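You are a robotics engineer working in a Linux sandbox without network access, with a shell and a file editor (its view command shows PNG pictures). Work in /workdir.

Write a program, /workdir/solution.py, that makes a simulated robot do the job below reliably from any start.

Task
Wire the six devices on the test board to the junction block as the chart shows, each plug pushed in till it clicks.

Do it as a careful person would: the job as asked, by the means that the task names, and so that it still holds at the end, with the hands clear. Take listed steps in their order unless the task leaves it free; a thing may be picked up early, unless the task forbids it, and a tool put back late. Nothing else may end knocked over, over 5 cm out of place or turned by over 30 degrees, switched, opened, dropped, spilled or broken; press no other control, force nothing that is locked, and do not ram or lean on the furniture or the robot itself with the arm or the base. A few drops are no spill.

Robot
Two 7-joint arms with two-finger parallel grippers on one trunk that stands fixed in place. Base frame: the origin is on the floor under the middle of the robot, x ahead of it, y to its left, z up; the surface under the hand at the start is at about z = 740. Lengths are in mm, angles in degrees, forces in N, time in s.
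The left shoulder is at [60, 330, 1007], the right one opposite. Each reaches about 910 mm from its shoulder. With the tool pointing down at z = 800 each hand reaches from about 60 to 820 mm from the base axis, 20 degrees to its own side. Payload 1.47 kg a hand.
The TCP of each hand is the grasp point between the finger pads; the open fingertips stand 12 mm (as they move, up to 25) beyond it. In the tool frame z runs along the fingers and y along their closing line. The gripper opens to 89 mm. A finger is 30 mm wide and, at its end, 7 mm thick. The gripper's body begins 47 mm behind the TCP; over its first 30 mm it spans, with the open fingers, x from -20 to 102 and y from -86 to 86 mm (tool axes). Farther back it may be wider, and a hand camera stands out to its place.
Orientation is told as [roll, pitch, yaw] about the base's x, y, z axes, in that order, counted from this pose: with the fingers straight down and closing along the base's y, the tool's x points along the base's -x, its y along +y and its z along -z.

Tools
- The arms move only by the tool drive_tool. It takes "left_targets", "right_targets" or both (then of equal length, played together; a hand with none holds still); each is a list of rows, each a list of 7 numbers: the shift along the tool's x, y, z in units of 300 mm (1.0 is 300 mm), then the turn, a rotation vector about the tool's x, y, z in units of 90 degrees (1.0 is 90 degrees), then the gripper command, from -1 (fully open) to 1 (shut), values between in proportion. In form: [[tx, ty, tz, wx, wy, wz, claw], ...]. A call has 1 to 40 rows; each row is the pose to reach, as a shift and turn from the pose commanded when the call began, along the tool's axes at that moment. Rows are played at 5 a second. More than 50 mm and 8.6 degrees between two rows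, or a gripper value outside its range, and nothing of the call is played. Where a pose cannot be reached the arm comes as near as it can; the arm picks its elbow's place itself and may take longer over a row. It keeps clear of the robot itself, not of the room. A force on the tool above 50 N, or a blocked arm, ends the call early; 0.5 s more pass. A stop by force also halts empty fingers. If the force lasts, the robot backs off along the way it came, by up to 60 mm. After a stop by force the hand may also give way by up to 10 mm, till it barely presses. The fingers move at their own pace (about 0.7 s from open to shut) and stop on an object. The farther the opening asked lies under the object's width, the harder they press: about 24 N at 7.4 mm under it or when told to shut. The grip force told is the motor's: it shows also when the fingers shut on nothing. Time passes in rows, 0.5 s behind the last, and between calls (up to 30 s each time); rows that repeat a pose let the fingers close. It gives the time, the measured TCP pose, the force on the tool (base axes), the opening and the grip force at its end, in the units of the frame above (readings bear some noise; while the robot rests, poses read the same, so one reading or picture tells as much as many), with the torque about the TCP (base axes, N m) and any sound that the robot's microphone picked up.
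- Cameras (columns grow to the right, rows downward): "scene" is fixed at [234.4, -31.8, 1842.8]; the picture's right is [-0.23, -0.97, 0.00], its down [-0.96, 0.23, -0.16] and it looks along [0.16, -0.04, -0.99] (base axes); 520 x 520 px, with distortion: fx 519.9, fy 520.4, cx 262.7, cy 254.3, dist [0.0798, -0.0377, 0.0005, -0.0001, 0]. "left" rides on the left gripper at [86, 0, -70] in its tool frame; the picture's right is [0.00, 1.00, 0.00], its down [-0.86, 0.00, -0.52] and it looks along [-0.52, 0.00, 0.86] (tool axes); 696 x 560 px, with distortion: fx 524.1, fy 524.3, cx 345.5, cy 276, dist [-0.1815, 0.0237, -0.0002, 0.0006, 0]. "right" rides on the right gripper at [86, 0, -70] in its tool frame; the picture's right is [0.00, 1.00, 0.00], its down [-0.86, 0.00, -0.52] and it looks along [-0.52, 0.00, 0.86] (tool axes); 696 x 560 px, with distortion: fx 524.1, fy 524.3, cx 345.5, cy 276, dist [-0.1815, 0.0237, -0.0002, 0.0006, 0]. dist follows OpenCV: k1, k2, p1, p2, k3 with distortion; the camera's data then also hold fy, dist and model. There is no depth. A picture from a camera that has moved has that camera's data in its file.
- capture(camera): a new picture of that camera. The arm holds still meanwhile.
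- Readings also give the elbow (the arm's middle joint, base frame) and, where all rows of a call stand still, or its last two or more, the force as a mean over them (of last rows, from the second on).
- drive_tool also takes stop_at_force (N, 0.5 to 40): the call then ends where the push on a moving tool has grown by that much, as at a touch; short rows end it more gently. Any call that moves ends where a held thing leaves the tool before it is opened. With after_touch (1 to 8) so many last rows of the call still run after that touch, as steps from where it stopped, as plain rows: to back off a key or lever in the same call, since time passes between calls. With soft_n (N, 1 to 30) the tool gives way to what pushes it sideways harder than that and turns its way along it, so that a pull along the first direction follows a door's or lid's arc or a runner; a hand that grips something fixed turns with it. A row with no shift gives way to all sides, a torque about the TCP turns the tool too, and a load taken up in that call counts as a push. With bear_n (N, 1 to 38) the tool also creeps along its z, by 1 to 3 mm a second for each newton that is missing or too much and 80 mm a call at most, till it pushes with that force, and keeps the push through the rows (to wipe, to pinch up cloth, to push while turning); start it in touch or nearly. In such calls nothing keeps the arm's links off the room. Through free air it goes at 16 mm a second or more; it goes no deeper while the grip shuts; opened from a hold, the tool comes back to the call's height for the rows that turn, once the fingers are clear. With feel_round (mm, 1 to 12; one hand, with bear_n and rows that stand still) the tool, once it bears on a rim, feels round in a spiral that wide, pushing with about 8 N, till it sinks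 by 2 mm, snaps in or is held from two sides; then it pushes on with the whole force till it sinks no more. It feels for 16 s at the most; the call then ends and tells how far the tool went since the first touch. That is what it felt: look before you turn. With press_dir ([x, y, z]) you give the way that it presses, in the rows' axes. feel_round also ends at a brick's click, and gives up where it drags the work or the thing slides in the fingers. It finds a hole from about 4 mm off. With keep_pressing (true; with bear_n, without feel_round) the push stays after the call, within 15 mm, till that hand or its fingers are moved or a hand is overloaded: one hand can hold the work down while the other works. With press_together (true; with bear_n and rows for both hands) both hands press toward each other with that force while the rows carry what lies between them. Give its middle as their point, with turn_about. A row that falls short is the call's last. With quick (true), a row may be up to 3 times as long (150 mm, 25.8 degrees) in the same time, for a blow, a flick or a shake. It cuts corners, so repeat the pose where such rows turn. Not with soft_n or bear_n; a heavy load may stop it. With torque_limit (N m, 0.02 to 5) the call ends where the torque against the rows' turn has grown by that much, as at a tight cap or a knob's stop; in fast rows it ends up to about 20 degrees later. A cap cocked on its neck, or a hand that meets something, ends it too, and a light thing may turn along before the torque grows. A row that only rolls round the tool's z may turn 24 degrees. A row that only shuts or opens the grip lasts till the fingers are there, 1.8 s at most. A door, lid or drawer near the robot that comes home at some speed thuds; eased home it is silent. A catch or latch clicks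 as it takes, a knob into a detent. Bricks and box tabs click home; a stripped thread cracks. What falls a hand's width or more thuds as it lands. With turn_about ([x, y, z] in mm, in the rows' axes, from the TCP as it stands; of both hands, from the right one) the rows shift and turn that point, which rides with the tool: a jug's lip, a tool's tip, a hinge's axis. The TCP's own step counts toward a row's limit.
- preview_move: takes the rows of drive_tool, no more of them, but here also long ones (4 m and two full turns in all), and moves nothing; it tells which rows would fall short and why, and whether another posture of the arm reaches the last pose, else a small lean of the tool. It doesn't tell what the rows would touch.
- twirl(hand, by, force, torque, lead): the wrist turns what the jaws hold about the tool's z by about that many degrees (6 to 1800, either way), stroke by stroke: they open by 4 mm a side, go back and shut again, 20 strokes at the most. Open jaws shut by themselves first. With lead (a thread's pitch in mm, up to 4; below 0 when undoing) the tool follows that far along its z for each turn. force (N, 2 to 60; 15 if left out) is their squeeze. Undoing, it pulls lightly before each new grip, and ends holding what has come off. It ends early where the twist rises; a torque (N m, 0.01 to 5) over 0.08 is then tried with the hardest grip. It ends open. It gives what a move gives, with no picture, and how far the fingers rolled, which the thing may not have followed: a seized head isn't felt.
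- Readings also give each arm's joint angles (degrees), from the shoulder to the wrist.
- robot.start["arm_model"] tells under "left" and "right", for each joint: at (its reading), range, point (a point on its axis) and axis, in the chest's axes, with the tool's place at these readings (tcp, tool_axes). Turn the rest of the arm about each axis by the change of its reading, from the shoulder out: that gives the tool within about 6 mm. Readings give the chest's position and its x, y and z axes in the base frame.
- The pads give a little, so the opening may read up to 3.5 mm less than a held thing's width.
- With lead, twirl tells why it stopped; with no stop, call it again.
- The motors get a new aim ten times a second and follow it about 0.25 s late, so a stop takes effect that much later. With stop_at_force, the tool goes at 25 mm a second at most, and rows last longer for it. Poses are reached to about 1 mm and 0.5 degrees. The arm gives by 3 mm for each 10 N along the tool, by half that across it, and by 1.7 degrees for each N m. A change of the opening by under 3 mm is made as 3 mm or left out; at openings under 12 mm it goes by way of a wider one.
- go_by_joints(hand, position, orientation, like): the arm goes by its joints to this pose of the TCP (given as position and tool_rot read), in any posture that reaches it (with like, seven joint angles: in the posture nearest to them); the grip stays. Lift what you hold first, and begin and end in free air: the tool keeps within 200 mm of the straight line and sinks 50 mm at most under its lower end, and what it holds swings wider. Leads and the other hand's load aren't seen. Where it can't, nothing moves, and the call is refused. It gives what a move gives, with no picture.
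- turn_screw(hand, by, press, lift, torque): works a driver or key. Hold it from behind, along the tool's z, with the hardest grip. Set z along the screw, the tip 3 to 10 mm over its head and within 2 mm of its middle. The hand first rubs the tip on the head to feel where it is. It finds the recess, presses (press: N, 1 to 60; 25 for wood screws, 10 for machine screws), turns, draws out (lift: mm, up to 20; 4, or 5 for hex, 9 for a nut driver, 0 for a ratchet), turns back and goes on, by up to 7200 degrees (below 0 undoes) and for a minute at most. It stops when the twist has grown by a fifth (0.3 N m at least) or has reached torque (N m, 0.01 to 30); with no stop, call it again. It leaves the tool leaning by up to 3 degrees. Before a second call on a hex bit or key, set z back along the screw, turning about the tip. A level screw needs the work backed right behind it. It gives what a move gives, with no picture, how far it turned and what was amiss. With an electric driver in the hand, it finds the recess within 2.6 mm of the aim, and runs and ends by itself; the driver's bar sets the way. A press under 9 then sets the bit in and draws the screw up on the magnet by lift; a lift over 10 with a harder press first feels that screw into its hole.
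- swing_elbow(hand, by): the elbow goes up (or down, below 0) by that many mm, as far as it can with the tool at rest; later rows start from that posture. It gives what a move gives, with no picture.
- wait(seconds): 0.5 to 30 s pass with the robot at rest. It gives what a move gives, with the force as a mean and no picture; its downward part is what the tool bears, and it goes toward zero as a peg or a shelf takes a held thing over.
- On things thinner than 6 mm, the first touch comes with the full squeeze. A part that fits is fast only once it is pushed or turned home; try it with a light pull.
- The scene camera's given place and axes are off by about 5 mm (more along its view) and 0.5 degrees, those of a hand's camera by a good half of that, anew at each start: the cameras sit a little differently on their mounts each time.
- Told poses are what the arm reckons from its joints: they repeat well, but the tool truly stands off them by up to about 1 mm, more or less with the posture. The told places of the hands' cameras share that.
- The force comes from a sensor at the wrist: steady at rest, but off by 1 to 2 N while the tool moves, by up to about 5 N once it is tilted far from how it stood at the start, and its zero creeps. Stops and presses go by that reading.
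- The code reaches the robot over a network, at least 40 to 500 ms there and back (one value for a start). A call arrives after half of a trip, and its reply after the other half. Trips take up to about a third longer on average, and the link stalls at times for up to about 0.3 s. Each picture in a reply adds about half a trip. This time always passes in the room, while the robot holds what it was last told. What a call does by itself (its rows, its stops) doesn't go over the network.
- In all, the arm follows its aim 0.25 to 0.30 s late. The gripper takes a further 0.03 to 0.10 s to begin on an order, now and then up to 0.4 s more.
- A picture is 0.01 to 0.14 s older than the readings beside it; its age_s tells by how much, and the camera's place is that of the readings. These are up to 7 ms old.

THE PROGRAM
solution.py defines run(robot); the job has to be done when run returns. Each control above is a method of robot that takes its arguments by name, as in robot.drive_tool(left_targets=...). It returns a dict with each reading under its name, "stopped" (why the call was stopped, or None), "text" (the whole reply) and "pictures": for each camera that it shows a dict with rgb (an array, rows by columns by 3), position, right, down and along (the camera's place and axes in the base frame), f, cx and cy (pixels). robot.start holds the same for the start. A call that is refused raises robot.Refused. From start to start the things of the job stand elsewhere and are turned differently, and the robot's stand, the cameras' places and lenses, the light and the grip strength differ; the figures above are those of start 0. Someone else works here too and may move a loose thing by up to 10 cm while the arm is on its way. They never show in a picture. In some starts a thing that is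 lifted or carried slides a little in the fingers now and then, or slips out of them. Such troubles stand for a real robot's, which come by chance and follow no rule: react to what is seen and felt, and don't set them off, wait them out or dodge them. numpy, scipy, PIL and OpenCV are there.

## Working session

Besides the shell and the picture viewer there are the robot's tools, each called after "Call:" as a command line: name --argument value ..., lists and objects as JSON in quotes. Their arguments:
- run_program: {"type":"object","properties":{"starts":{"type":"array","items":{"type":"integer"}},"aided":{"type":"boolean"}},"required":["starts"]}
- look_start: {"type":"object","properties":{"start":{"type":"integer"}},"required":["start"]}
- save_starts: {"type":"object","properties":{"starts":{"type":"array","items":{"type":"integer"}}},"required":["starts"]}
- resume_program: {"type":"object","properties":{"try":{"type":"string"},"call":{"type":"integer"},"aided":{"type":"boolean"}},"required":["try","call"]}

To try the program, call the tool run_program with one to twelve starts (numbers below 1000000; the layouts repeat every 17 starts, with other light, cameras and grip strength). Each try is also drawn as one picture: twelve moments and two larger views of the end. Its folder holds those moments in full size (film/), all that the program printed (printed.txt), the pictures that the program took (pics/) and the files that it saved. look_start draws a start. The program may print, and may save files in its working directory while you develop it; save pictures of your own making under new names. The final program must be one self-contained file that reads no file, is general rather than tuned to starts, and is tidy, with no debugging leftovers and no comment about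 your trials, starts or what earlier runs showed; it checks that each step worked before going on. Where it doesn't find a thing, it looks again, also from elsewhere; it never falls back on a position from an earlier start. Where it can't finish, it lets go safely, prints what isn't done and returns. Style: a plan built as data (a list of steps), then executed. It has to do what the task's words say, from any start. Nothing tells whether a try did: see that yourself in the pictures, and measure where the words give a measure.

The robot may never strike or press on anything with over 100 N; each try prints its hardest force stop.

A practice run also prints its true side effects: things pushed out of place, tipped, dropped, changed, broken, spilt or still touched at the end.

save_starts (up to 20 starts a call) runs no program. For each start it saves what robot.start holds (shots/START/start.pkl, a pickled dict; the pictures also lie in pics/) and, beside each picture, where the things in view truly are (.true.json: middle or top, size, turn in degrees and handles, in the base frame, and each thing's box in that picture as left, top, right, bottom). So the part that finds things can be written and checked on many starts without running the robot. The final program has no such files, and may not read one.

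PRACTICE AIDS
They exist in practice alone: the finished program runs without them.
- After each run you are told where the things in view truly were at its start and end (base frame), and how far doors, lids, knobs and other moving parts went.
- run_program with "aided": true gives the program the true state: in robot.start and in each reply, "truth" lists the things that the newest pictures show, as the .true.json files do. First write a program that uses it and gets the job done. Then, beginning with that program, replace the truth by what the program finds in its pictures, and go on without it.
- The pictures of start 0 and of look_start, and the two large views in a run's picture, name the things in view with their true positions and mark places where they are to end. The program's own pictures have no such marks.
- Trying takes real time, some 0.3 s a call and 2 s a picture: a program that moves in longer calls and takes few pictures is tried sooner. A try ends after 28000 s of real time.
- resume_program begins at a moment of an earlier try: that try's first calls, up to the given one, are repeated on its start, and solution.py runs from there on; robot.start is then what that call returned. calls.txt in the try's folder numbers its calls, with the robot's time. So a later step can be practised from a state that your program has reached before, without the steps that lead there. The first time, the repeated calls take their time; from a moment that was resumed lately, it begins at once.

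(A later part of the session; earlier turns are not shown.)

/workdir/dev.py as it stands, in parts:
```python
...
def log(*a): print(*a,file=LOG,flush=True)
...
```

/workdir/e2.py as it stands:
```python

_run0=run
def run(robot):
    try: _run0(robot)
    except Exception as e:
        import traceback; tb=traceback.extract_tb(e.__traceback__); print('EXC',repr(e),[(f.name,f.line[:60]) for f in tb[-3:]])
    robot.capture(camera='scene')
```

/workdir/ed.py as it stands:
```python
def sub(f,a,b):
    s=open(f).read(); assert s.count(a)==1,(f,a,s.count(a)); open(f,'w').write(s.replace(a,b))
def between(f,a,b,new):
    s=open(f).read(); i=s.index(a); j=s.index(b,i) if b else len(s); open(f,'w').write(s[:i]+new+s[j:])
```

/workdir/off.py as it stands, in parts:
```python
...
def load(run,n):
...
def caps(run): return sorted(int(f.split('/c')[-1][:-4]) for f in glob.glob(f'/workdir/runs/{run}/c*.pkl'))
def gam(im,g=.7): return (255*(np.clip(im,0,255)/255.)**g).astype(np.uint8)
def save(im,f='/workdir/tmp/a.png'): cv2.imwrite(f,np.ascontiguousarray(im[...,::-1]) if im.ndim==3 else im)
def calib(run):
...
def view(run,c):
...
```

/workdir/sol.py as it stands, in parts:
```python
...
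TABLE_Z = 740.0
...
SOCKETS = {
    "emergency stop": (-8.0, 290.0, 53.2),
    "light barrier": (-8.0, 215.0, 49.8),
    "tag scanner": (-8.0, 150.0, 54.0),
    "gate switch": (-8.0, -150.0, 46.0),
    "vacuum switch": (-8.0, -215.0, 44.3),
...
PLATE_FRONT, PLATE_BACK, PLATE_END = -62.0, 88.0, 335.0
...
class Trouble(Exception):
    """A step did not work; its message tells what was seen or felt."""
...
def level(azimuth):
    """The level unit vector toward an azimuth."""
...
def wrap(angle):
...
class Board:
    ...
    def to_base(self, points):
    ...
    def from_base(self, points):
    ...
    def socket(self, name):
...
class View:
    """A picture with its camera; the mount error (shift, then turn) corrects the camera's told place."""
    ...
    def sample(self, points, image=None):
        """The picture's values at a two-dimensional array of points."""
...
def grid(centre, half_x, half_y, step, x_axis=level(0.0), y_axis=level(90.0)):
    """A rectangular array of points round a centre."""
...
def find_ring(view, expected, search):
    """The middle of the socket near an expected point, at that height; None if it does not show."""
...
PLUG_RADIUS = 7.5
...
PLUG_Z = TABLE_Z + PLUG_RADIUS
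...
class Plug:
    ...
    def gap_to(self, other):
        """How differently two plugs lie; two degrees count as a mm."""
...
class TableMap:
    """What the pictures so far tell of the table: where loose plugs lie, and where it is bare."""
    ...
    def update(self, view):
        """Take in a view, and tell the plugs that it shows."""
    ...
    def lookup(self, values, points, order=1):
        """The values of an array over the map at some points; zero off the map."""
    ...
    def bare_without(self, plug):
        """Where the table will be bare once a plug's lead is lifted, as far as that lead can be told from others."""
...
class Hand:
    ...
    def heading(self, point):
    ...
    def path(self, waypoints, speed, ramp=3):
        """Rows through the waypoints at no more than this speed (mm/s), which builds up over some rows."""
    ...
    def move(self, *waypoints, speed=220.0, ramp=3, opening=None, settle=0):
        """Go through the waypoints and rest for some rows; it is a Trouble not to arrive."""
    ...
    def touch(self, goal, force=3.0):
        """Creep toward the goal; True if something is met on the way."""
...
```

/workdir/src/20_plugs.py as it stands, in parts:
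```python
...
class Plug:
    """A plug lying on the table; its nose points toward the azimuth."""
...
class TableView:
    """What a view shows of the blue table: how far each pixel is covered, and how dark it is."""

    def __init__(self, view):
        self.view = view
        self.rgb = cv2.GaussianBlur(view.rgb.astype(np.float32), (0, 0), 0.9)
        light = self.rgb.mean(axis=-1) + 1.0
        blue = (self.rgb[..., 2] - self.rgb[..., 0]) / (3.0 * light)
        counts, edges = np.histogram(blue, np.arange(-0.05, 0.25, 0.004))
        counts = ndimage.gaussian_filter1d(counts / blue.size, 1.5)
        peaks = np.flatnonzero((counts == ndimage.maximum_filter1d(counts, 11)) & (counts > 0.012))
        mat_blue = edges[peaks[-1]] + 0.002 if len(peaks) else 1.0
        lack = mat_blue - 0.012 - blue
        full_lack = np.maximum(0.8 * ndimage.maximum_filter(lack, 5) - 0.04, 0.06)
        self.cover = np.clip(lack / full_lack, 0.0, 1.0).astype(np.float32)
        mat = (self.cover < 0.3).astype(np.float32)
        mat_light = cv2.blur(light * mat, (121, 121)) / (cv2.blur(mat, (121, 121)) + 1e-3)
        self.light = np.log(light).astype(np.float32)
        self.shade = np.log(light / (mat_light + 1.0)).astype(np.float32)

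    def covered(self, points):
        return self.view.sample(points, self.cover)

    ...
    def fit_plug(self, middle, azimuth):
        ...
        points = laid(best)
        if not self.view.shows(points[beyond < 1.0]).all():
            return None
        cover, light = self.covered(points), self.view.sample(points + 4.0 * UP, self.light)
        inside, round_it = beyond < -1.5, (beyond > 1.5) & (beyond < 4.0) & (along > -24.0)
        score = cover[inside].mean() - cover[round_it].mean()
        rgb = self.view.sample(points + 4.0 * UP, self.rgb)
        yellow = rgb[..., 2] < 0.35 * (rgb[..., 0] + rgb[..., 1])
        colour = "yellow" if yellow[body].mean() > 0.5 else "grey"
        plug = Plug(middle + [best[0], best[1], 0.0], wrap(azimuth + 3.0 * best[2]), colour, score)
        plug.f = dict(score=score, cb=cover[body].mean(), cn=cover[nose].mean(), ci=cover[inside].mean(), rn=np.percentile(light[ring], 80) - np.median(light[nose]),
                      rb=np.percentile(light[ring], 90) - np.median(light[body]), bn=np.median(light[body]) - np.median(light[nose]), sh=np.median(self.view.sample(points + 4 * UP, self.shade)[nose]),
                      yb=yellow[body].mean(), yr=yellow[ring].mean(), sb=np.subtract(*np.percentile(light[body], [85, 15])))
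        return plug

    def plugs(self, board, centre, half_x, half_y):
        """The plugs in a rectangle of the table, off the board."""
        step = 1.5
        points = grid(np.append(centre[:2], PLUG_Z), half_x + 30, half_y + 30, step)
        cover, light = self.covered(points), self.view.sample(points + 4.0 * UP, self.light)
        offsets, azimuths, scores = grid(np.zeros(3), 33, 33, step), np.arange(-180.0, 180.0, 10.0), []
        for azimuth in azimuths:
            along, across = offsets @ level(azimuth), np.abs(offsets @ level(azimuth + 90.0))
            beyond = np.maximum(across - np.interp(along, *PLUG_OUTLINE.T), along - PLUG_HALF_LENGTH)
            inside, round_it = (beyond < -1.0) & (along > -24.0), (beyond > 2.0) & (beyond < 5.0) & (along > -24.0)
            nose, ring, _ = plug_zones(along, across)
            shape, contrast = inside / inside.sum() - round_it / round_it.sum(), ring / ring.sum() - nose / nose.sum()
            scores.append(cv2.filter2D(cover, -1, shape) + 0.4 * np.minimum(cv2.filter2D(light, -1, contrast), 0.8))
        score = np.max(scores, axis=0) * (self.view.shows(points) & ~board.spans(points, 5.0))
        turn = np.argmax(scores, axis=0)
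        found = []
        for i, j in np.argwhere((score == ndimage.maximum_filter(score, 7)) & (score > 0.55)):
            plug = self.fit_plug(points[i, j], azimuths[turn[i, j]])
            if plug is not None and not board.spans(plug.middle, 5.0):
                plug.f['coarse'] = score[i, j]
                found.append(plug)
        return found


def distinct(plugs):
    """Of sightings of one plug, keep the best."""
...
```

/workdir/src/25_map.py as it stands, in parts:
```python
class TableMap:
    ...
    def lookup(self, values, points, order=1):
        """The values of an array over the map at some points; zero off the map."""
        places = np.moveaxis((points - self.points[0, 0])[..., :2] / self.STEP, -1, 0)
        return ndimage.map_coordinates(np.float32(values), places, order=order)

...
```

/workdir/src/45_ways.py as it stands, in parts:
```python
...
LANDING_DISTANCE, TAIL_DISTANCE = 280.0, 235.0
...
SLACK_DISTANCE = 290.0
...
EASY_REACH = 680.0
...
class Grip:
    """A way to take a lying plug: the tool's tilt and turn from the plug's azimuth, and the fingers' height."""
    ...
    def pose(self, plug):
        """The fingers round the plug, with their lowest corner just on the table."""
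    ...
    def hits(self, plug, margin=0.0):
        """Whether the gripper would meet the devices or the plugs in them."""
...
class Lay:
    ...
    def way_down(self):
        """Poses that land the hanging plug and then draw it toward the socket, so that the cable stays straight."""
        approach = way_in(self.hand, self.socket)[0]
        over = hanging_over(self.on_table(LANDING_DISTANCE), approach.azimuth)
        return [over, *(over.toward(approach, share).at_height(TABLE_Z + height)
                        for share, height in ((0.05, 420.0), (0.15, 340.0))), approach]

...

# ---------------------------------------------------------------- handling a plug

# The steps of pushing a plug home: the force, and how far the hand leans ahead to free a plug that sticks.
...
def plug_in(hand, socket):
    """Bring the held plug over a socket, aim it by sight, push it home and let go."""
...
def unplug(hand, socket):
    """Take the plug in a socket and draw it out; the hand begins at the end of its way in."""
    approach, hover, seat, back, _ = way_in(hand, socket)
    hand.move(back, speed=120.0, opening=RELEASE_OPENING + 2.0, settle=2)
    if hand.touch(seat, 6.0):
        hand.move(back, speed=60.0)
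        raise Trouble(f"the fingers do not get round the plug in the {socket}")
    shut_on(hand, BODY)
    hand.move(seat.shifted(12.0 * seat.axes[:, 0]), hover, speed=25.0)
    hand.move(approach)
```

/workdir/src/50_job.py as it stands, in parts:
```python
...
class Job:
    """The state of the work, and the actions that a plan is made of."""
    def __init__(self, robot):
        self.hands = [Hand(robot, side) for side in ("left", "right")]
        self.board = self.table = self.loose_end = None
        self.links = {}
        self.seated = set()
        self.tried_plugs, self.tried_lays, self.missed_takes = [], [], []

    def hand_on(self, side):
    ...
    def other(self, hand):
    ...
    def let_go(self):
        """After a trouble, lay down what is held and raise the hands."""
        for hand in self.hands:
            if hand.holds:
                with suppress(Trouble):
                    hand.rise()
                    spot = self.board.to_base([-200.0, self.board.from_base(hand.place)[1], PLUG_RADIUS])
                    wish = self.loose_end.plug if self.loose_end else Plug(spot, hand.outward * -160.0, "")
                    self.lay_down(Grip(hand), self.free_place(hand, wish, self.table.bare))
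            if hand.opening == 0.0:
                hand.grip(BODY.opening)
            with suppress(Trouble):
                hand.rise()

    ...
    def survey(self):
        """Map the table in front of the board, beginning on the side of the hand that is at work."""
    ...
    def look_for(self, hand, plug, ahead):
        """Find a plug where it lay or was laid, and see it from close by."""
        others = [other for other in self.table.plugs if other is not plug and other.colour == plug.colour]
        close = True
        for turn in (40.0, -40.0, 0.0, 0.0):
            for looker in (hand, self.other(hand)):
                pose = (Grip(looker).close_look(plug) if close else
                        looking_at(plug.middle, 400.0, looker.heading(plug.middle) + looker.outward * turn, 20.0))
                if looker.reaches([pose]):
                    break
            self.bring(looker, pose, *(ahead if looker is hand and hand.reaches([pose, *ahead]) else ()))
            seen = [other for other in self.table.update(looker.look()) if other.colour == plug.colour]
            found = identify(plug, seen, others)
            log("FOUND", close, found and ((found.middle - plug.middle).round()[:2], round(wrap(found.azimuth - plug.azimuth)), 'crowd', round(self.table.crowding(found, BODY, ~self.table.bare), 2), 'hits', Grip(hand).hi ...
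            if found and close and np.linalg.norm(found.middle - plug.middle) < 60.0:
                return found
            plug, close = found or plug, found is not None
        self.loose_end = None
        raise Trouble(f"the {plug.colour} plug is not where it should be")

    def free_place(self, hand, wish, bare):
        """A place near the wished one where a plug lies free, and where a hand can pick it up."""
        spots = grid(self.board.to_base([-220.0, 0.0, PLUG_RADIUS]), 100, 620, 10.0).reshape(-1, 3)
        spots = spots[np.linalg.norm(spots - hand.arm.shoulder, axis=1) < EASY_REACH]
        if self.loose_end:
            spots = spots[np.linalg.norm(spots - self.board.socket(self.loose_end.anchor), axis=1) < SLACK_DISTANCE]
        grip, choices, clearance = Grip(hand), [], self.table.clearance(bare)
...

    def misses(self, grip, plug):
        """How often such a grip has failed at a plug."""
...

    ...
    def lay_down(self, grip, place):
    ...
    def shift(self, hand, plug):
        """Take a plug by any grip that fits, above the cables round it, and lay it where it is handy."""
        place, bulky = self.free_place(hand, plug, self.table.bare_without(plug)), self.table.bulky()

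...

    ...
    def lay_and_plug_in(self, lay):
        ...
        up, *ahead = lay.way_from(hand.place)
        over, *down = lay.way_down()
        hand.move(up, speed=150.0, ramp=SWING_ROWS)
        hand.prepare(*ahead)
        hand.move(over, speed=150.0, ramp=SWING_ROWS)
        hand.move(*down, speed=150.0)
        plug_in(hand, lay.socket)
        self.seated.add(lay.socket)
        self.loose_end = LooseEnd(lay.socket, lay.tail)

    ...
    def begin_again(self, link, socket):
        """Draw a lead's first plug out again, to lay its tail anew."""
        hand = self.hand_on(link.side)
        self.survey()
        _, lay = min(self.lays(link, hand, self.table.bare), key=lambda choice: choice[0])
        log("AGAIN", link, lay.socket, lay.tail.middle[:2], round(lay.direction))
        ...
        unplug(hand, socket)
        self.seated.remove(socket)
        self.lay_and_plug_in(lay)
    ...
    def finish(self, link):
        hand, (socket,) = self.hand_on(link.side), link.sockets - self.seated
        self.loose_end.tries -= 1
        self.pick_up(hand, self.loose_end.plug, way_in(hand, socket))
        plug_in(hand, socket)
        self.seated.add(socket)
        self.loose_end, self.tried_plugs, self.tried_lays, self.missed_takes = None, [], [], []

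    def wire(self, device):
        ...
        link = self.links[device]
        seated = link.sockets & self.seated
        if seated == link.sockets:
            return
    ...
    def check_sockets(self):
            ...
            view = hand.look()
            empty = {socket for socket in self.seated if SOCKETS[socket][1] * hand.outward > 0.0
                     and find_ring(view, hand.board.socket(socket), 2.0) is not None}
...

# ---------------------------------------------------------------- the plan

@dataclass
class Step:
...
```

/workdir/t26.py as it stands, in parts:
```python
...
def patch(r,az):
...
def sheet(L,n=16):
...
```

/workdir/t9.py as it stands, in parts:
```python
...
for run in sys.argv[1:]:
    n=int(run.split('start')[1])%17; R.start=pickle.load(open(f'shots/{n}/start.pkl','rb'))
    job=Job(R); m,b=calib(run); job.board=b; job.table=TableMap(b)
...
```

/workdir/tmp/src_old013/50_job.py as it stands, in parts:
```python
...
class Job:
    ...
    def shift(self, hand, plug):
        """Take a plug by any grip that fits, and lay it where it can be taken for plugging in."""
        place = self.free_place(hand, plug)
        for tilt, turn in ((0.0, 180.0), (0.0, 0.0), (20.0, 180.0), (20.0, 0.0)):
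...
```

```bash
cd /workdir; export OMP_NUM_THREADS=1; cat > tmp/ed1.py <<'EOF'
import sys; sys.path.insert(0,'.')
from ed import *
f='src/20_plugs.py'
between(f,"        colour = \"yellow\" if yellow[body]","    def plugs(self",'''        colour = "yellow" if yellow[body].mean() > 0.5 else "grey"
        dark, middling = np.median(light[nose]), np.median(light[body])
        shiny_ring = (np.percentile(light[ring], 80) > dark + 0.6 and yellow[ring].mean() < 0.5
                      and (colour == "yellow" or np.percentile(light[ring], 90) > middling + 0.28))
        if score > 0.3 and cover[inside].mean() > 0.88 and middling > dark + 0.25 and shiny_ring:
            return Plug(middle + [best[0], best[1], 0.0], wrap(azimuth + 3.0 * best[2]), colour, score)
        return None

''')
sub(f,"""                plug.f['coarse'] = score[i, j]
                found.append(plug)
        return found
""","""                found.append(plug)
        return distinct(found)
""")
between(f,"        mat = (self.cover < 0.3)","        self.light = np.log","")
between(f,"        self.shade = ","\n    def covered","")
sub(f,"how far each pixel is covered, and how dark it is.","how far each pixel is covered, and how light it is.")
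EOF
python3 tmp/ed1.py; ./mk.sh e2.py; sed -n 45,70p src/20_plugs.py; cat t27.py; cat t8.py; cat off.py; ls runs
```

```text
    """Which points of a plug's plane lie on its dark nose, on its metal ring and on its coloured body."""
    return [(along > start) & (along < end) & (np.abs(across) < half)
            for start, end, half in ((17.5, 24.0, 3.2), (4.0, 14.5, 4.6), (-13.0, 0.0, 4.6))]


class TableView:
    """What a view shows of the blue table: how far each pixel is covered, and how light it is."""

    def __init__(self, view):
        self.view = view
        self.rgb = cv2.GaussianBlur(view.rgb.astype(np.float32), (0, 0), 0.9)
        light = self.rgb.mean(axis=-1) + 1.0
        blue = (self.rgb[..., 2] - self.rgb[..., 0]) / (3.0 * light)
        counts, edges = np.histogram(blue, np.arange(-0.05, 0.25, 0.004))
        counts = ndimage.gaussian_filter1d(counts / blue.size, 1.5)
        peaks = np.flatnonzero((counts == ndimage.maximum_filter1d(counts, 11)) & (counts > 0.012))
        mat_blue = edges[peaks[-1]] + 0.002 if len(peaks) else 1.0
        lack = mat_blue - 0.012 - blue
        full_lack = np.maximum(0.8 * ndimage.maximum_filter(lack, 5) - 0.04, 0.06)
        self.cover = np.clip(lack / full_lack, 0.0, 1.0).astype(np.float32)
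        self.light = np.log(light).astype(np.float32)

    def covered(self, points):
        return self.view.sample(points, self.cover)

    def beyond_outline(self, along, across, middle, azimuth):
from off import *; from sol import *; from t26 import R,uniq
from multiprocessing import Pool
import random,time
def one(a):
    run,c=a; p=load(run,c); m,b=calib(run); v=view(run,c); tm=TableMap(b); t0=time.time(); seen=tm.update(v); T=p['truth']; out=[]
    P=[t for t in T if 'plug' in t['name']]; last=[t for t in T if 'lead' in t['name']][-1]
    for s in seen:
        t=min(P,key=lambda t:np.linalg.norm((s.middle-np.array(t['centre']))[:2])); d=(s.middle-np.array(t['centre']))
        out.append(dict(getattr(s,'f',{}),run=run,c=c,m=s.middle,az=s.azimuth,col=s.colour,d=np.linalg.norm(d[:2]),dal=d@level(s.azimuth),dac=d@level(s.azimuth+90),daz=(s.azimuth-t['yaw'])%180-90,z=t['centre'][2],tcol=t['name'].split()[0],
             far=min(np.linalg.norm(s.middle-np.array(q)) for q in last['corners']),who=p['who'][:4],u=b.from_base(s.middle)[0],dt=time.time()-t0))
    return out
if __name__=='__main__':
    random.seed(1)
    pics={(r[1],r[2]) for r in uniq([r for r in R if r[0]=='pos' and not r[5]])+uniq([r for r in R if r[0]=='neg' and r[5]>70])}|{(r[1],r[2]) for r in random.sample(R,40)}|{('017_start21',76),('017_start21',131)}
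    C=sum(Pool().map(one,sorted(pics),2),[]); pickle.dump((pics,C),open('tmp/cand.pk','wb')); print(len(pics),len(C),np.mean([c['dt'] for c in C]))
from off import *; import sol; from sol import *
import sys,os
runs=[r.split('/')[-1] for a in sys.argv[1:] for r in sorted(glob.glob('runs/'+a+'*'))]
res={}; miss=[]; false=[]
for run in runs:
    try: m,b=calib(run)
    except Exception as e: print(run,'nocal',e); continue
    for c in caps(run):
        p=pickle.load(open(f'runs/{run}/c{c}.pkl','rb'))
        if not p['who'].startswith(('survey','look_again','look_for')): continue
        v=view(run,c); T=TableMap(b); found=T.update(v)
        tr=[x for x in p['truth'] if 'plug' in x['name']]
        used=set()
        for pl in found:
            d=[np.linalg.norm(np.array(x['centre'])[:2]-pl.middle[:2]) for x in tr]; i=int(np.argmin(d)); x=tr[i]
            if d[i]>8:
                if pl.score<0.58 or d[i]<35: false.append((run,c,pl.middle[:2].round(),pl.colour,round(pl.score,2),round(d[i])))
                continue
            used.add(i); e=pl.middle-np.array(x['centre'])
            ya=x['yaw'] if 'yaw' in x else x.get('turn',0)
            res.setdefault((p['who'][:6],pl.colour),[]).append((e@level(pl.azimuth),e@level(pl.azimuth+90),(pl.azimuth-ya)%180-90,pl.score))
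            if pl.colour not in x['name']: print('colour',run,c)
        for i,x in enumerate(tr):
            q=np.array(x['centre'],float)
            if i not in used and 744<q[2]<752 and v.shows(grid(q,30,30,10)).all(): miss.append((run,c,x['name'],x['centre']))
for k,v in sorted(res.items()): v=np.array(v); print(k,len(v),'mean',v.mean(0),'sd',v.std(0),'max',np.abs(v).max(0)[:3],'minscore',v[:,3].min().round(2))
print('miss',miss); print('false',false)
import pickle,cv2,numpy as np,glob
np.set_printoptions(suppress=True,precision=2,linewidth=200)
def load(run,n):
    p=pickle.load(open(f'/workdir/runs/{run}/c{n}.pkl','rb'))
    if 'pictures' in p: return list(p['pictures'].values())[0]
    p['rgb']=cv2.imread(f'/workdir/runs/{run}/c{n}.png')[...,::-1].copy(); return p
def caps(run): return sorted(int(f.split('/c')[-1][:-4]) for f in glob.glob(f'/workdir/runs/{run}/c*.pkl'))
def gam(im,g=.7): return (255*(np.clip(im,0,255)/255.)**g).astype(np.uint8)
def save(im,f='/workdir/tmp/a.png'): cv2.imwrite(f,np.ascontiguousarray(im[...,::-1]) if im.ndim==3 else im)
def calib(run):
    import sol,os
    f=f'/workdir/runs/{run}/calib.pk'
    if os.path.exists(f):
        m,o,y=pickle.load(open(f,'rb')); return m,sol.Board(o,y)
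    ps=[load(run,c) for c in caps(run)[:14]]
    b=sol.find_board([sol.View([p for p in ps if p['who'].startswith('find_board')][-1])]); m={'scene':np.zeros(6)}
    for cam in('right','left'):
        m[cam],b=sol.fit_mount([p for p in ps if p['who'].startswith('calibrate') and p['cam']==cam],b)
    pickle.dump((m,b.origin,b.yaw),open(f,'wb')); return m,b
def view(run,c):
    import sol
    p=load(run,c); return sol.View(p,calib(run)[0][p['cam']],p['reading'].get(p['cam']+'_width',89))
002_start0
003_start0
004_start0
005_start0
005_start1
005_start2
005_start3
005_start4
005_start5
006_start1
006_start14
006_start4
006_start6
007_start10
007_start7
008_start10
008_start7
009_start7
010_start10
010_start7
011_start0
011_start1
011_start10
011_start2
011_start3
011_start7
012_start1
012_start10
012_start14
012_start2
012_start4
012_start7
013_start0
013_start1
013_start10
013_start2
013_start3
013_start7
014_start10
015_start0
015_start1
015_start10
015_start2
015_start3
015_start7
016_start1
016_start10
016_start3
016_start4
016_start5
016_start7
017_start17
017_start19
017_start21
017_start22
017_start23
017_start24
017_start26
017_start28
018_start22
019_start22
```

```bash
cd /workdir; export OMP_NUM_THREADS=1; time python3 t8.py 017_start21 017_start24 2>&1 | cut -c1-900; cat e7.py; cat lg.sh sm.sh; cat t23.py
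```

```text
('look_f', 'grey') 112 mean [-0.78 -0.39  2.07  0.85] sd [ 0.75  0.77 13.17  0.13] max [ 2.41  4.46 77.04] minscore 0.33
('look_f', 'yellow') 19 mean [-0.29  0.05  0.23  0.92] sd [0.8  0.86 1.67 0.05] max [1.46 1.97 6.52] minscore 0.78
('survey', 'grey') 137 mean [-0.49 -0.53 -0.42  0.87] sd [0.64 0.76 7.94 0.1 ] max [ 1.85  2.42 62.82] minscore 0.63
('survey', 'yellow') 52 mean [-0.3   0.01 -0.14  0.9 ] sd [1.05 0.55 0.77 0.03] max [1.67 1.05 1.69] minscore 0.8
miss [('017_start21', 197, 'grey plug', [337.0, -199.0, 747.0]), ('017_start21', 197, 'grey plug', [340.0, -181.0, 747.0])]
false [('017_start21', 76, array([ 492., -405.]), 'grey', np.float32(0.43), 75), ('017_start21', 78, array([ 492., -405.]), 'grey', np.float32(0.42), 74), ('017_start21', 78, array([ 424., -601.]), 'grey', np.float32(0.4), 230), ('017_start21', 80, array([ 494., -402.]), 'grey', np.float32(0.41), 73), ('017_start21', 82, array([ 494., -402.]), 'grey', np.float32(0.41), 73), ('017_start21', 84, array([ 491., -405.]), 'grey', np.float32(0.43), 74)]

def run(robot):
    hands=[Hand(robot,s) for s in('left','right')]; hand,obs=hands; hand.opening=0.; hand.pose.azimuth=wrap(hand.pose.azimuth)
    hand.board=Board(np.array([567.5,-100.,740.]),0.)
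    lay=Lay(hand,'yellow','emergency stop',142.)
    over,*down=lay.way_down()
    def tails(tag=''):
        r=robot.capture(camera='scene'); tr=r['truth']
        log('TAIL',tag,r.get('t'),[(hand.board.from_base(np.array(t['centre'])).round().astype(int).tolist(),round(t['yaw']),t.get('tilt')) for t in tr if t['name']=='yellow plug'][1])
    for i in range(10): tails()
    hover=way_in(hand,lay.socket)[1]
    for k in range(2):
        rows=hand.path(down,150.)
        hand.play(rows); tails('end'); hand.move(hover,speed=120.); tails('hover')
        hand.move(down[-1],down[-1].toward(over,.6).at_height(HANGING_Z),speed=150.,ramp=SWING_ROWS); hand.move(over,speed=150.,ramp=SWING_ROWS)
        for i in range(5): tails()
lg () 
{ 
    awk -v a=$2 -v b=$3 '{n=$1+0; if(n>0)cur=n} cur>=a&&cur<=b' runs/$1/log.txt | grep -E "${4:-.}" | sed -E "s/ +/ /g; s/\[ /[/g; s/j \[[^]]*\]//" | cut -c1-${5:-170}
}
#!/bin/bash
# sm.sh run [fromcall] : one line per event (no PUSH lines)
for d in runs/$1; do echo "== $d"; awk -v a=${2:-0} '{n=$1+0; if(n>0)cur=n} cur>=a' $d/log.txt | grep -E "^[A-Z]{3,}|heard|REFUSED|capture" | grep -vE "calibrate|survey|find_board|read_chart|^PUSH|^RING|^HOLD" | sed -E "s/Link\(device='([a-z]+)[a-z ]*', colour='([a-z]+)', port='port ([0-9])'\)/\1-\3/; s/^([0-9]+) [a-z_<]+ capture.*/c\1/; s/^([0-9]+) [a-z_<]+ ([LR]) t([0-9]+).*heard: ([^']*)'.*/#\1 \2 \4/; s/^([0-9]+).*REFUSED.*/#\1 refused/; s/ +/ /g; s/array//g; s/np.float32//g; s/np.True_/HITS/; s/, 'hits', np.False_//; s/'hits', //; s/, 'crowd', \(0.0\)//; s/'crowd', //; s/[()]//g; s/\. ?,/,/g; s/\.\]/]/g; s/([0-9])\. /\1 /g; s/([0-9][0-9])\.[0-9]/\1/g; s/FOUND True \[[ -]*[0-3], +-?[0-3]\], -?[0-9] *$/ok/; s/FOUND True/F/; s/FOUND False/Fw/; s/TROUBLE the /!/" | tr '\n' ';' | sed -E 's/;(CHOOSE|AGAIN)/\n\1/g';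 echo; done
# all lays: curl vs outcome
import sys,glob,re,pickle,numpy as np
from off import *; from sol import *
rows=[]
for d in sorted(glob.glob('runs/'+sys.argv[1]+'*')):
    run=d.split('/')[1]; L=open(d+'/log.txt').read().split('\n'); m,b=calib(run); st=None
    for i,l in enumerate(L):
        if l.startswith(('CHOOSE','AGAIN')):
            col=re.findall(r"colour='(\w+)'",l)[0]; sock=re.findall(r'\) (?:(?:left|right) \[.*?\] )?([a-z 0-9]+) \[',l)[0]; dr=int(re.findall(r'\] (-?\d+)',l)[-1]); st='pick'; again=l[0]=='A'; last=None; curl=None; sh=0
        if st=='pick' and l.startswith('SHIFT'): sh+=1
        if st=='pick' and ' look_for' in l and 'capture' in l: last=int(l.split()[0])
        if st=='pick' and ' take<' in l: tk=np.array([float(x) for x in re.findall(r'\[([^\]]*)\]',l)[0].split()]); 
        if st=='pick' and 'snap' in l:
            st='tail'
            if last and not again:
                T=pickle.load(open(f'{d}/c{last}.pkl','rb'))['truth']; P=[np.array(t['centre']) for t in T if t['name']==col+' plug']
                P.sort(key=lambda p:np.linalg.norm((p-tk)[:2]))
                v=view(run,last); pl=[p for p in TableView(v).plugs(b,P[0],30,30)]
                if len(P)>1 and pl:
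                    pl=min(pl,key=lambda p:np.linalg.norm(p.middle-P[0])); curl=round((P[1]-P[0])@level(pl.azimuth-90)*np.sign(dr))
            before=[np.array(t['centre']) for t in pickle.load(open(f'{d}/c{last}.pkl','rb'))['truth']] if last else []
        if st=='tail' and l.startswith('FOUND'):
            c=int(L[i-1].split()[0]); T=pickle.load(open(f'{d}/c{c}.pkl','rb'))['truth']; s=b.socket(sock); ex=s+235*level(dr)
            P=[t for t in T if t['name']==col+' plug' and t['centre'][2]<785]
            f=re.findall(r'array\(\[([^\]]*)\]\), (-?\d+)',l)
            if f:
                p=s+235*level(dr-5*np.sign(dr))+[*map(float,f[0][0].split(',')),0]; az=19+int(f[0][1])*np.sign(dr)
                out=(round(np.linalg.norm((p-s)[:2])),round(np.sign(dr)*wrap(azimuth_of(p-s)-dr)),int(az))
            else:
                P=[t for t in P if t['centre'][2]<738]; out=('edge',[(round(np.linalg.norm((np.array(t['centre'])-s)[:2])),round(np.sign(dr)*wrap(azimuth_of(np.array(t['centre'])-s)-dr))) for t in P])
            rows.append((999 if curl is None else curl,run[9:],c,sock[:6],dr,sh,out)); st=None
for r in sorted(rows,key=lambda r:r[0]): print(*r)
real	2m12.350s
user	2m8.091s
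sys	0m2.691s
```

```bash
cd /workdir; export OMP_NUM_THREADS=1; cat t26.py | head -40; cat > t29.py <<'EOF'
from off import *; from sol import *; from t26 import patch,sheet
from multiprocessing import Pool
import sys
def one(a):
    run,c=a; p=load(run,c); m,b=calib(run); v=view(run,c); seen=TableMap(b).update(v); P=[t for t in p['truth'] if 'plug' in t['name']]; out=[]
    for s in seen:
        t=min(P,key=lambda t:np.linalg.norm((s.middle-np.array(t['centre']))[:2])); d=np.linalg.norm((s.middle-np.array(t['centre']))[:2])
        out.append(dict(run=run,c=c,m=s.middle,az=s.azimuth,col=s.colour,sc=s.score,d=d,daz=(s.azimuth-t['yaw'])%180-90,t=t))
    return out
if __name__=='__main__':
    pics=[(run,c) for a in sys.argv[1:] for run in [r.split('/')[-1] for r in sorted(glob.glob('runs/'+a+'*'))] for c in caps(run) if pickle.load(open(f'runs/{run}/c{c}.pkl','rb'))['who'].startswith(('survey','look_for'))]
    C=sum(Pool(2).map(one,pics,2),[]); pickle.dump(C,open('tmp/c29.pk','wb'))
    B=[c for c in C if c['sc']<.6 or abs(c['daz'])>15 and c['d']<8]
    print(len(C),len(B))
    for c in B[:48]: print(c['run'][9:],c['c'],c['m'][:2].round(),round(c['az']),round(float(c['sc']),2),round(c['d']),round(c['daz']),c['t'].get('tilt'))
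    save(sheet([patch(('',c['run'],c['c'],c['m']),c['az']) for c in B[:48]]))
EOF
time python3 t29.py 017_start21 017_start24
```

```text
from off import *; from sol import *; import sys
R=pickle.load(open('tmp/bench.pk','rb'))
def uniq(L):
    o=[]
    for r in L:
        if sum(q[1]==r[1] and np.linalg.norm(q[3]-r[3])<6 and (q[7]=='surv')==(r[7]=='surv') for q in o)<1: o.append(r)
    return o
def patch(r,az):
    v=view(r[1],r[2]); im=gam(v.sample(grid(np.append(r[3][:2],r[3][2]),40,22,.5,level(az),level(az+90))),.75).copy()
    cv2.putText(im,r[1][2]+'.'+r[1][9:]+':'+str(r[2]),(1,10),0,.35,(255,255,0),1); return im
def sheet(L,n=16):
    L=L+[L[0]*0]*(-len(L)%n); return np.vstack([np.hstack(L[i:i+n]) for i in range(0,len(L),n)])
if __name__=='__main__':
    miss=uniq([r for r in R if r[0]=='pos' and not r[5] and r[6]>-280]); neg=uniq([r for r in R if r[0]=='neg' and r[5]>70])
    print(len(miss),len(neg))
    save(np.vstack([sheet([patch(r,r[4]+90) for r in miss[:64]]),sheet([patch(r,r[4]) for r in neg[:32]])]))
378 28
21 53 [ 377. -175.] 82 0.42 5 5 90
21 76 [ 452. -341.] 135 0.94 1 -17 93
21 76 [ 492. -405.] 151 0.43 75 -1 93
21 78 [ 452. -341.] 135 0.91 1 -17 93
21 78 [ 492. -405.] 151 0.42 74 -1 93
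21 78 [ 424. -601.] 175 0.4 230 29 90
21 80 [ 453. -341.] 135 0.95 1 -17 93
21 80 [ 494. -402.] 165 0.41 73 13 93
21 82 [ 452. -341.] 135 0.95 1 -17 93
21 82 [ 494. -402.] 165 0.41 73 13 93
21 84 [ 452. -341.] 135 0.93 1 -17 93
21 84 [ 491. -405.] 150 0.43 74 -2 93
21 86 [500.  66.] 89 0.97 1 -36 90
21 86 [ 453. -342.] 136 0.9 1 -16 93
21 89 [501.  67.] 90 0.92 1 -35 90
21 184 [ 344. -197.] 176 0.38 2 -2 89
21 184 [ 343. -216.] 174 0.33 1 -2 89
21 295 [542.  66.] 90 0.55 1 0 90
21 318 [ 375. -186.] -154 0.6 1 1 90
21 650 [ 376. -165.] -166 0.88 2 25 90
21 663 [ 376. -165.] -166 0.82 2 29 90
21 681 [ 375. -165.] -166 0.87 1 63 90
21 687 [ 376. -165.] -166 0.87 2 63 90
21 700 [ 375. -165.] -166 0.88 2 39 90
21 713 [ 376. -165.] -166 0.86 1 77 91
21 726 [ 376. -165.] -166 0.88 1 66 91
21 744 [ 375. -165.] -166 0.89 1 34 91
21 749 [ 374. -165.] -166 0.85 1 34 91
real	1m7.167s
user	2m8.360s
sys	0m2.570s
```

View /workdir/tmp/a.png

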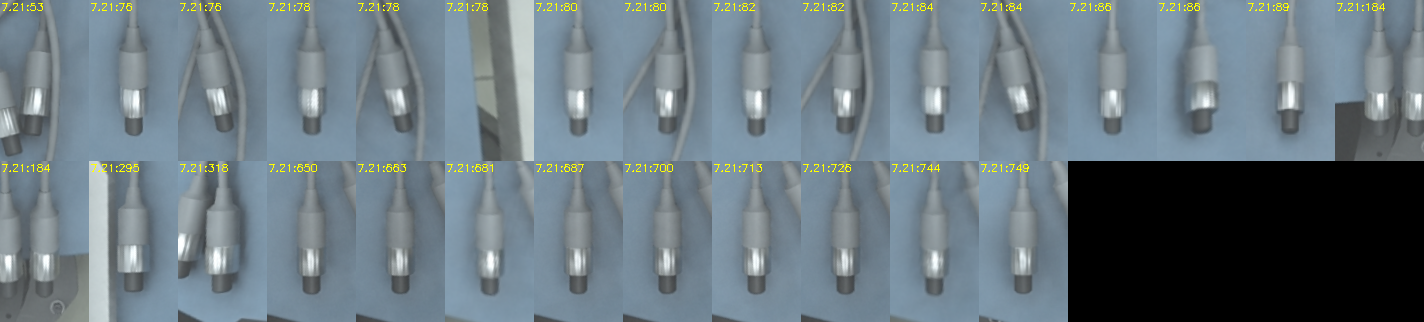

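```bash
cd /workdir; export OMP_NUM_THREADS=1; cat > t30.py <<'EOF'
from off import *; from sol import *; import sys
out=[]
for n in map(int,sys.argv[1:]):
    s=pickle.load(open(f'shots/{n}/start.pkl','rb')); v=View(s['pictures']['scene'])
    g=grid(np.array([480.,0,TABLE_Z]),260,640,2.,level(180),level(-90))
    im=gam(v.sample(g),.8).copy(); cv2.putText(im,str(n),(3,14),0,.5,(255,255,0),1); out.append(im)
while len(out)%3: out.append(out[0]*0)
save(np.vstack([np.hstack(out[i:i+3]) for i in range(0,len(out),3)]))
EOF
python3 t30.py 0 1 2 3 4 5 6 7 8 9 10 11 12 13 14 15 16
```

```text
(no output)
```

View /workdir/tmp/a.png

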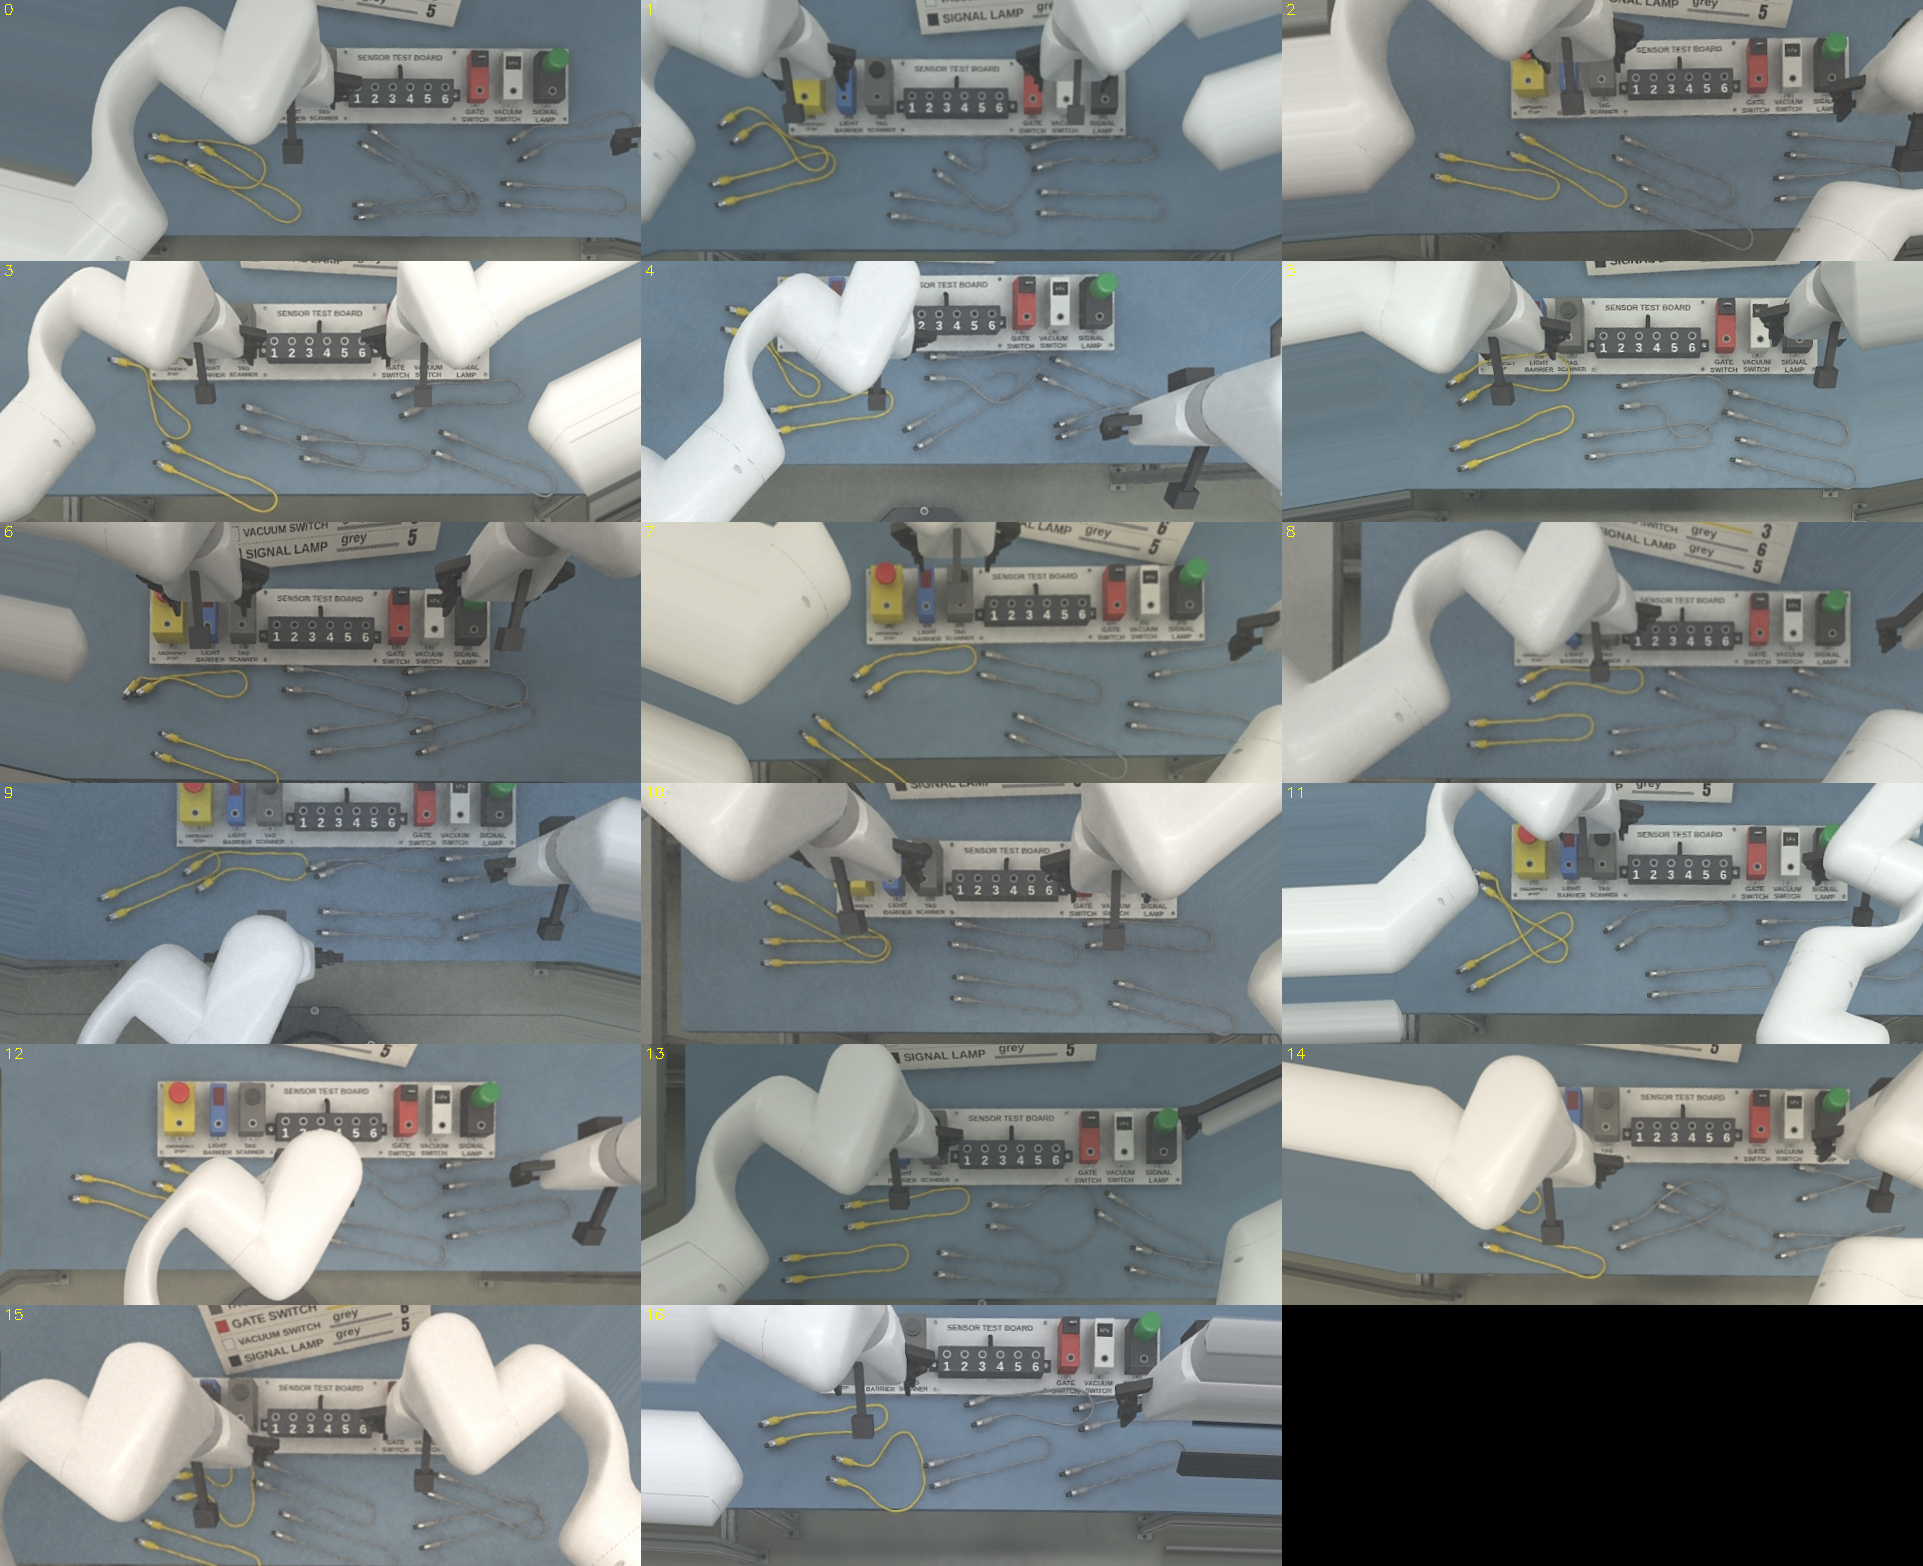

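```bash
cd /workdir; export OMP_NUM_THREADS=1; cp -r src tmp/src_0640; cat > tmp/ed2.py <<'EOF'
import sys; sys.path.insert(0,'.')
from ed import *
f='src/45_ways.py'
sub(f,"for share, height in ((0.05, 420.0), (0.15, 340.0))), approach]","for share, height in ((0.0, 425.0), (0.08, 395.0), (0.15, 340.0))), approach]")
sub(f,"""    if hand.touch(seat, 6.0):
""","""    if hand.touch(seat, 6.0) and np.linalg.norm(hand.place - seat.place) > 5.0:
""")
sub(f,"""# ---------------------------------------------------------------- handling a plug
""","""# ---------------------------------------------------------------- handling a plug
""")
f='src/50_job.py'
sub(f,"""        over, *down = lay.way_down()
""","""        over, above, landed, *down = lay.way_down()
""")
sub(f,"""        hand.move(*down, speed=150.0)
        plug_in(hand, lay.socket)
        self.seated.add(lay.socket)
""","""        hand.move(above, speed=80.0)
        hand.move(landed, speed=25.0, settle=3)
        hand.move(*down, speed=110.0)
        plug_in(hand, lay.socket)
        self.seated[lay.socket] = hand
""")
sub(f,"self.seated = set()","self.seated = {}")
sub(f,"""        hand = self.hand_on(link.side)
        self.survey()
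        _, lay""","""        hand = self.seated[socket]
        self.survey()
        _, lay""")
sub(f,"self.seated.remove(socket)","del self.seated[socket]")
sub(f,"link.sockets - self.seated\n","link.sockets - self.seated.keys()\n")
sub(f,"        self.seated.add(socket)\n","        self.seated[socket] = hand\n")
sub(f,"link.sockets & self.seated\n","link.sockets & self.seated.keys()\n")
between(f,"            empty = {socket","\n\n# ---------------------------------------------------------------- the plan","""            for socket in list(self.seated):
                if SOCKETS[socket][1] * hand.outward > 0.0 and find_ring(view, hand.board.socket(socket), 2.0) is not None:
                    log("EMPTY", socket)
                    del self.seated[socket]
""")
sub(f,"""                    spot = self.board.to_base([-200.0, self.board.from_base(hand.place)[1], PLUG_RADIUS])
                    wish = self.loose_end.plug if self.loose_end else Plug(spot, hand.outward * -160.0, "")
                    self.lay_down(Grip(hand), self.free_place(hand, wish, self.table.bare))
""","""                    inward = self.board.from_base(hand.place)[1] - hand.outward * 50.0
                    along_table = Plug(self.board.to_base([-190.0, inward, PLUG_RADIUS]), hand.outward * -90.0, "")
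                    self.lay_down(Grip(hand), self.free_place(hand, self.loose_end.plug if self.loose_end else along_table))
""")
sub(f,"""        others = [other for other in self.table.plugs if other is not plug and other.colour == plug.colour]
""","""        others = [other for other in self.table.plugs if self.loose_end and other.colour == plug.colour]
""")
between(f,"    def free_place(","    def misses(",'''    def free_place(self, hand, plug):
        """A place near a plug where it would lie free for a hand to pick up.

        A cable can be drawn or swung round, but not pushed, so the plug keeps away from where its cable comes from.
        """
        if self.loose_end:
            root, farthest = np.append(self.board.socket(self.loose_end.anchor)[:2], PLUG_Z), SLACK_DISTANCE
        else:
            root, farthest = plug.middle - TAIL_DISTANCE * level(plug.azimuth), 2 * TAIL_DISTANCE
        grip, choices, clearance = Grip(hand), [], self.table.clearance(self.table.bare)
        for distance, direction, turn in product(np.arange(TAIL_DISTANCE, farthest, 10.0), np.arange(0.0, 360.0, 3.0),
                                                 (0.0, -25.0, 25.0)):
            place = Plug(root + distance * level(direction), wrap(direction + turn), plug.colour)
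            if self.board.from_base(place.middle)[0] < PLATE_FRONT:
                room = self.table.lookup(clearance, place.middle + np.outer([-35.0, 0.0, 25.0], level(place.azimuth)))
                stretch = max(np.linalg.norm(place.middle - hand.arm.shoulder) - EASY_REACH, 0.0)
                choices.append((0.05 * place.gap_to(plug) + 0.25 * abs(turn) + stretch - min(*room, 40.0), place))
        for _, place in sorted(choices, key=lambda choice: choice[0]):
            if not grip.hits(place, 28.0) and abs(grip.pose(place).azimuth - hand.heading(place.middle)) < 165.0:
                return place
        raise Trouble("there is no free place on the table")

''')
sub(f,"self.free_place(hand, plug, self.table.bare_without(plug))","self.free_place(hand, plug)")
EOF
python3 tmp/ed2.py; grep -n "other is not plug" src/*.py; cat t21.py
```

```text
src/25_map.py:56:        self.plugs = [other for other in self.plugs if other is not plug]
src/50_job.py:225:        partner = min((other for other in self.table.plugs if other is not plug), key=plug.gap_to, default=plug)
# dry run with a fake robot to catch plain errors
from off import *; import sol; from sol import *
sol.log=print
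class R:
    class Refused(Exception): pass
run='015_start0'; R.start=pickle.load(open('shots/0/start.pkl','rb'))
job=Job(R); m,b=calib(run); job.board=b; job.table=TableMap(b)
for h in job.hands: h.board=b
for c in caps(run):
    p=pickle.load(open(f'runs/{run}/c{c}.pkl','rb'))
    if c<=736 and c>715 and p['cam']!='scene' and not p['who'].startswith('plug_in'): seen=job.table.update(view(run,c))
job.lift=lambda *a:None; job.lay_down=lambda *a:None
import time
for p in job.table.plugs:
    t=time.time(); job.shift(job.hands[0 if p.middle[1]>-300 else 1],p); print(time.time()-t)
print(identify(job.table.plugs[0],job.table.plugs,job.table.plugs[1:]),identify(job.table.plugs[0],[],[]),identify(job.table.plugs[0],job.table.plugs[1:],job.table.plugs[1:]))
```

```bash
cd /workdir; export OMP_NUM_THREADS=1; cat > tmp/ed3.py <<'EOF'
import sys; sys.path.insert(0,'.')
from ed import *
f='src/50_job.py'
sub(f,"""        others = [other for other in self.table.plugs if self.loose_end and other.colour == plug.colour]
""","""        rivals = self.table.plugs if self.loose_end else []
        others = [other for other in rivals if other is not plug and other.colour == plug.colour]
""")
f='src/25_map.py'
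sub(f,"ndimage.map_coordinates(np.float32(values), places, order=order)","ndimage.map_coordinates(values, places, output=float, order=order)")
EOF
python3 tmp/ed3.py; ./mk.sh e2.py; cat > t21.py <<'EOF'
# dry run of shifts on the first survey, drawn
from off import *; import sol; from sol import *; import sys,time
sol.log=lambda *a:None
class R:
    class Refused(Exception): pass
out=[]
for run in sys.argv[1:]:
    R.start=pickle.load(open(f'shots/{int(run.split("start")[1])%17}/start.pkl','rb'))
    job=Job(R); m,b=calib(run); job.board=b; job.table=TableMap(b)
    for h in job.hands: h.board=b
    for c in [c for c in caps(run) if pickle.load(open(f'runs/{run}/c{c}.pkl','rb'))['who'].startswith('survey')][:4]: job.table.update(view(run,c))
    job.lift=lambda *a:None; job.lay_down=lambda *a:None
    im=np.dstack([job.table.bare*200]*3).astype(np.uint8); px=lambda p:tuple(int(x) for x in ((p-job.table.points[0,0])[1::-1]/2))
    for p in job.table.plugs:
        t=time.time()
        try: q=job.shift(job.hands[0 if p.middle[1]>b.origin[1] else 1],p)
        except Trouble as e: print(e); continue
        cv2.line(im,px(p.middle),px(q.middle),(255,0,0),1); cv2.arrowedLine(im,px(q.middle-25*level(q.azimuth)),px(q.middle+25*level(q.azimuth)),(0,120,0),2)
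    print(time.time()-t); out.append(im[::-1,::-1])
save(np.vstack([np.hstack(out[i:i+2]) for i in range(0,len(out),2)]))
EOF
python3 t21.py 017_start21 017_start23 017_start26 017_start28
```

```text
the grey plug cannot be reached
0.2907993793487549
the grey plug cannot be reached
the grey plug cannot be reached
0.3737826347351074
0.2888634204864502
0.2781636714935303
```

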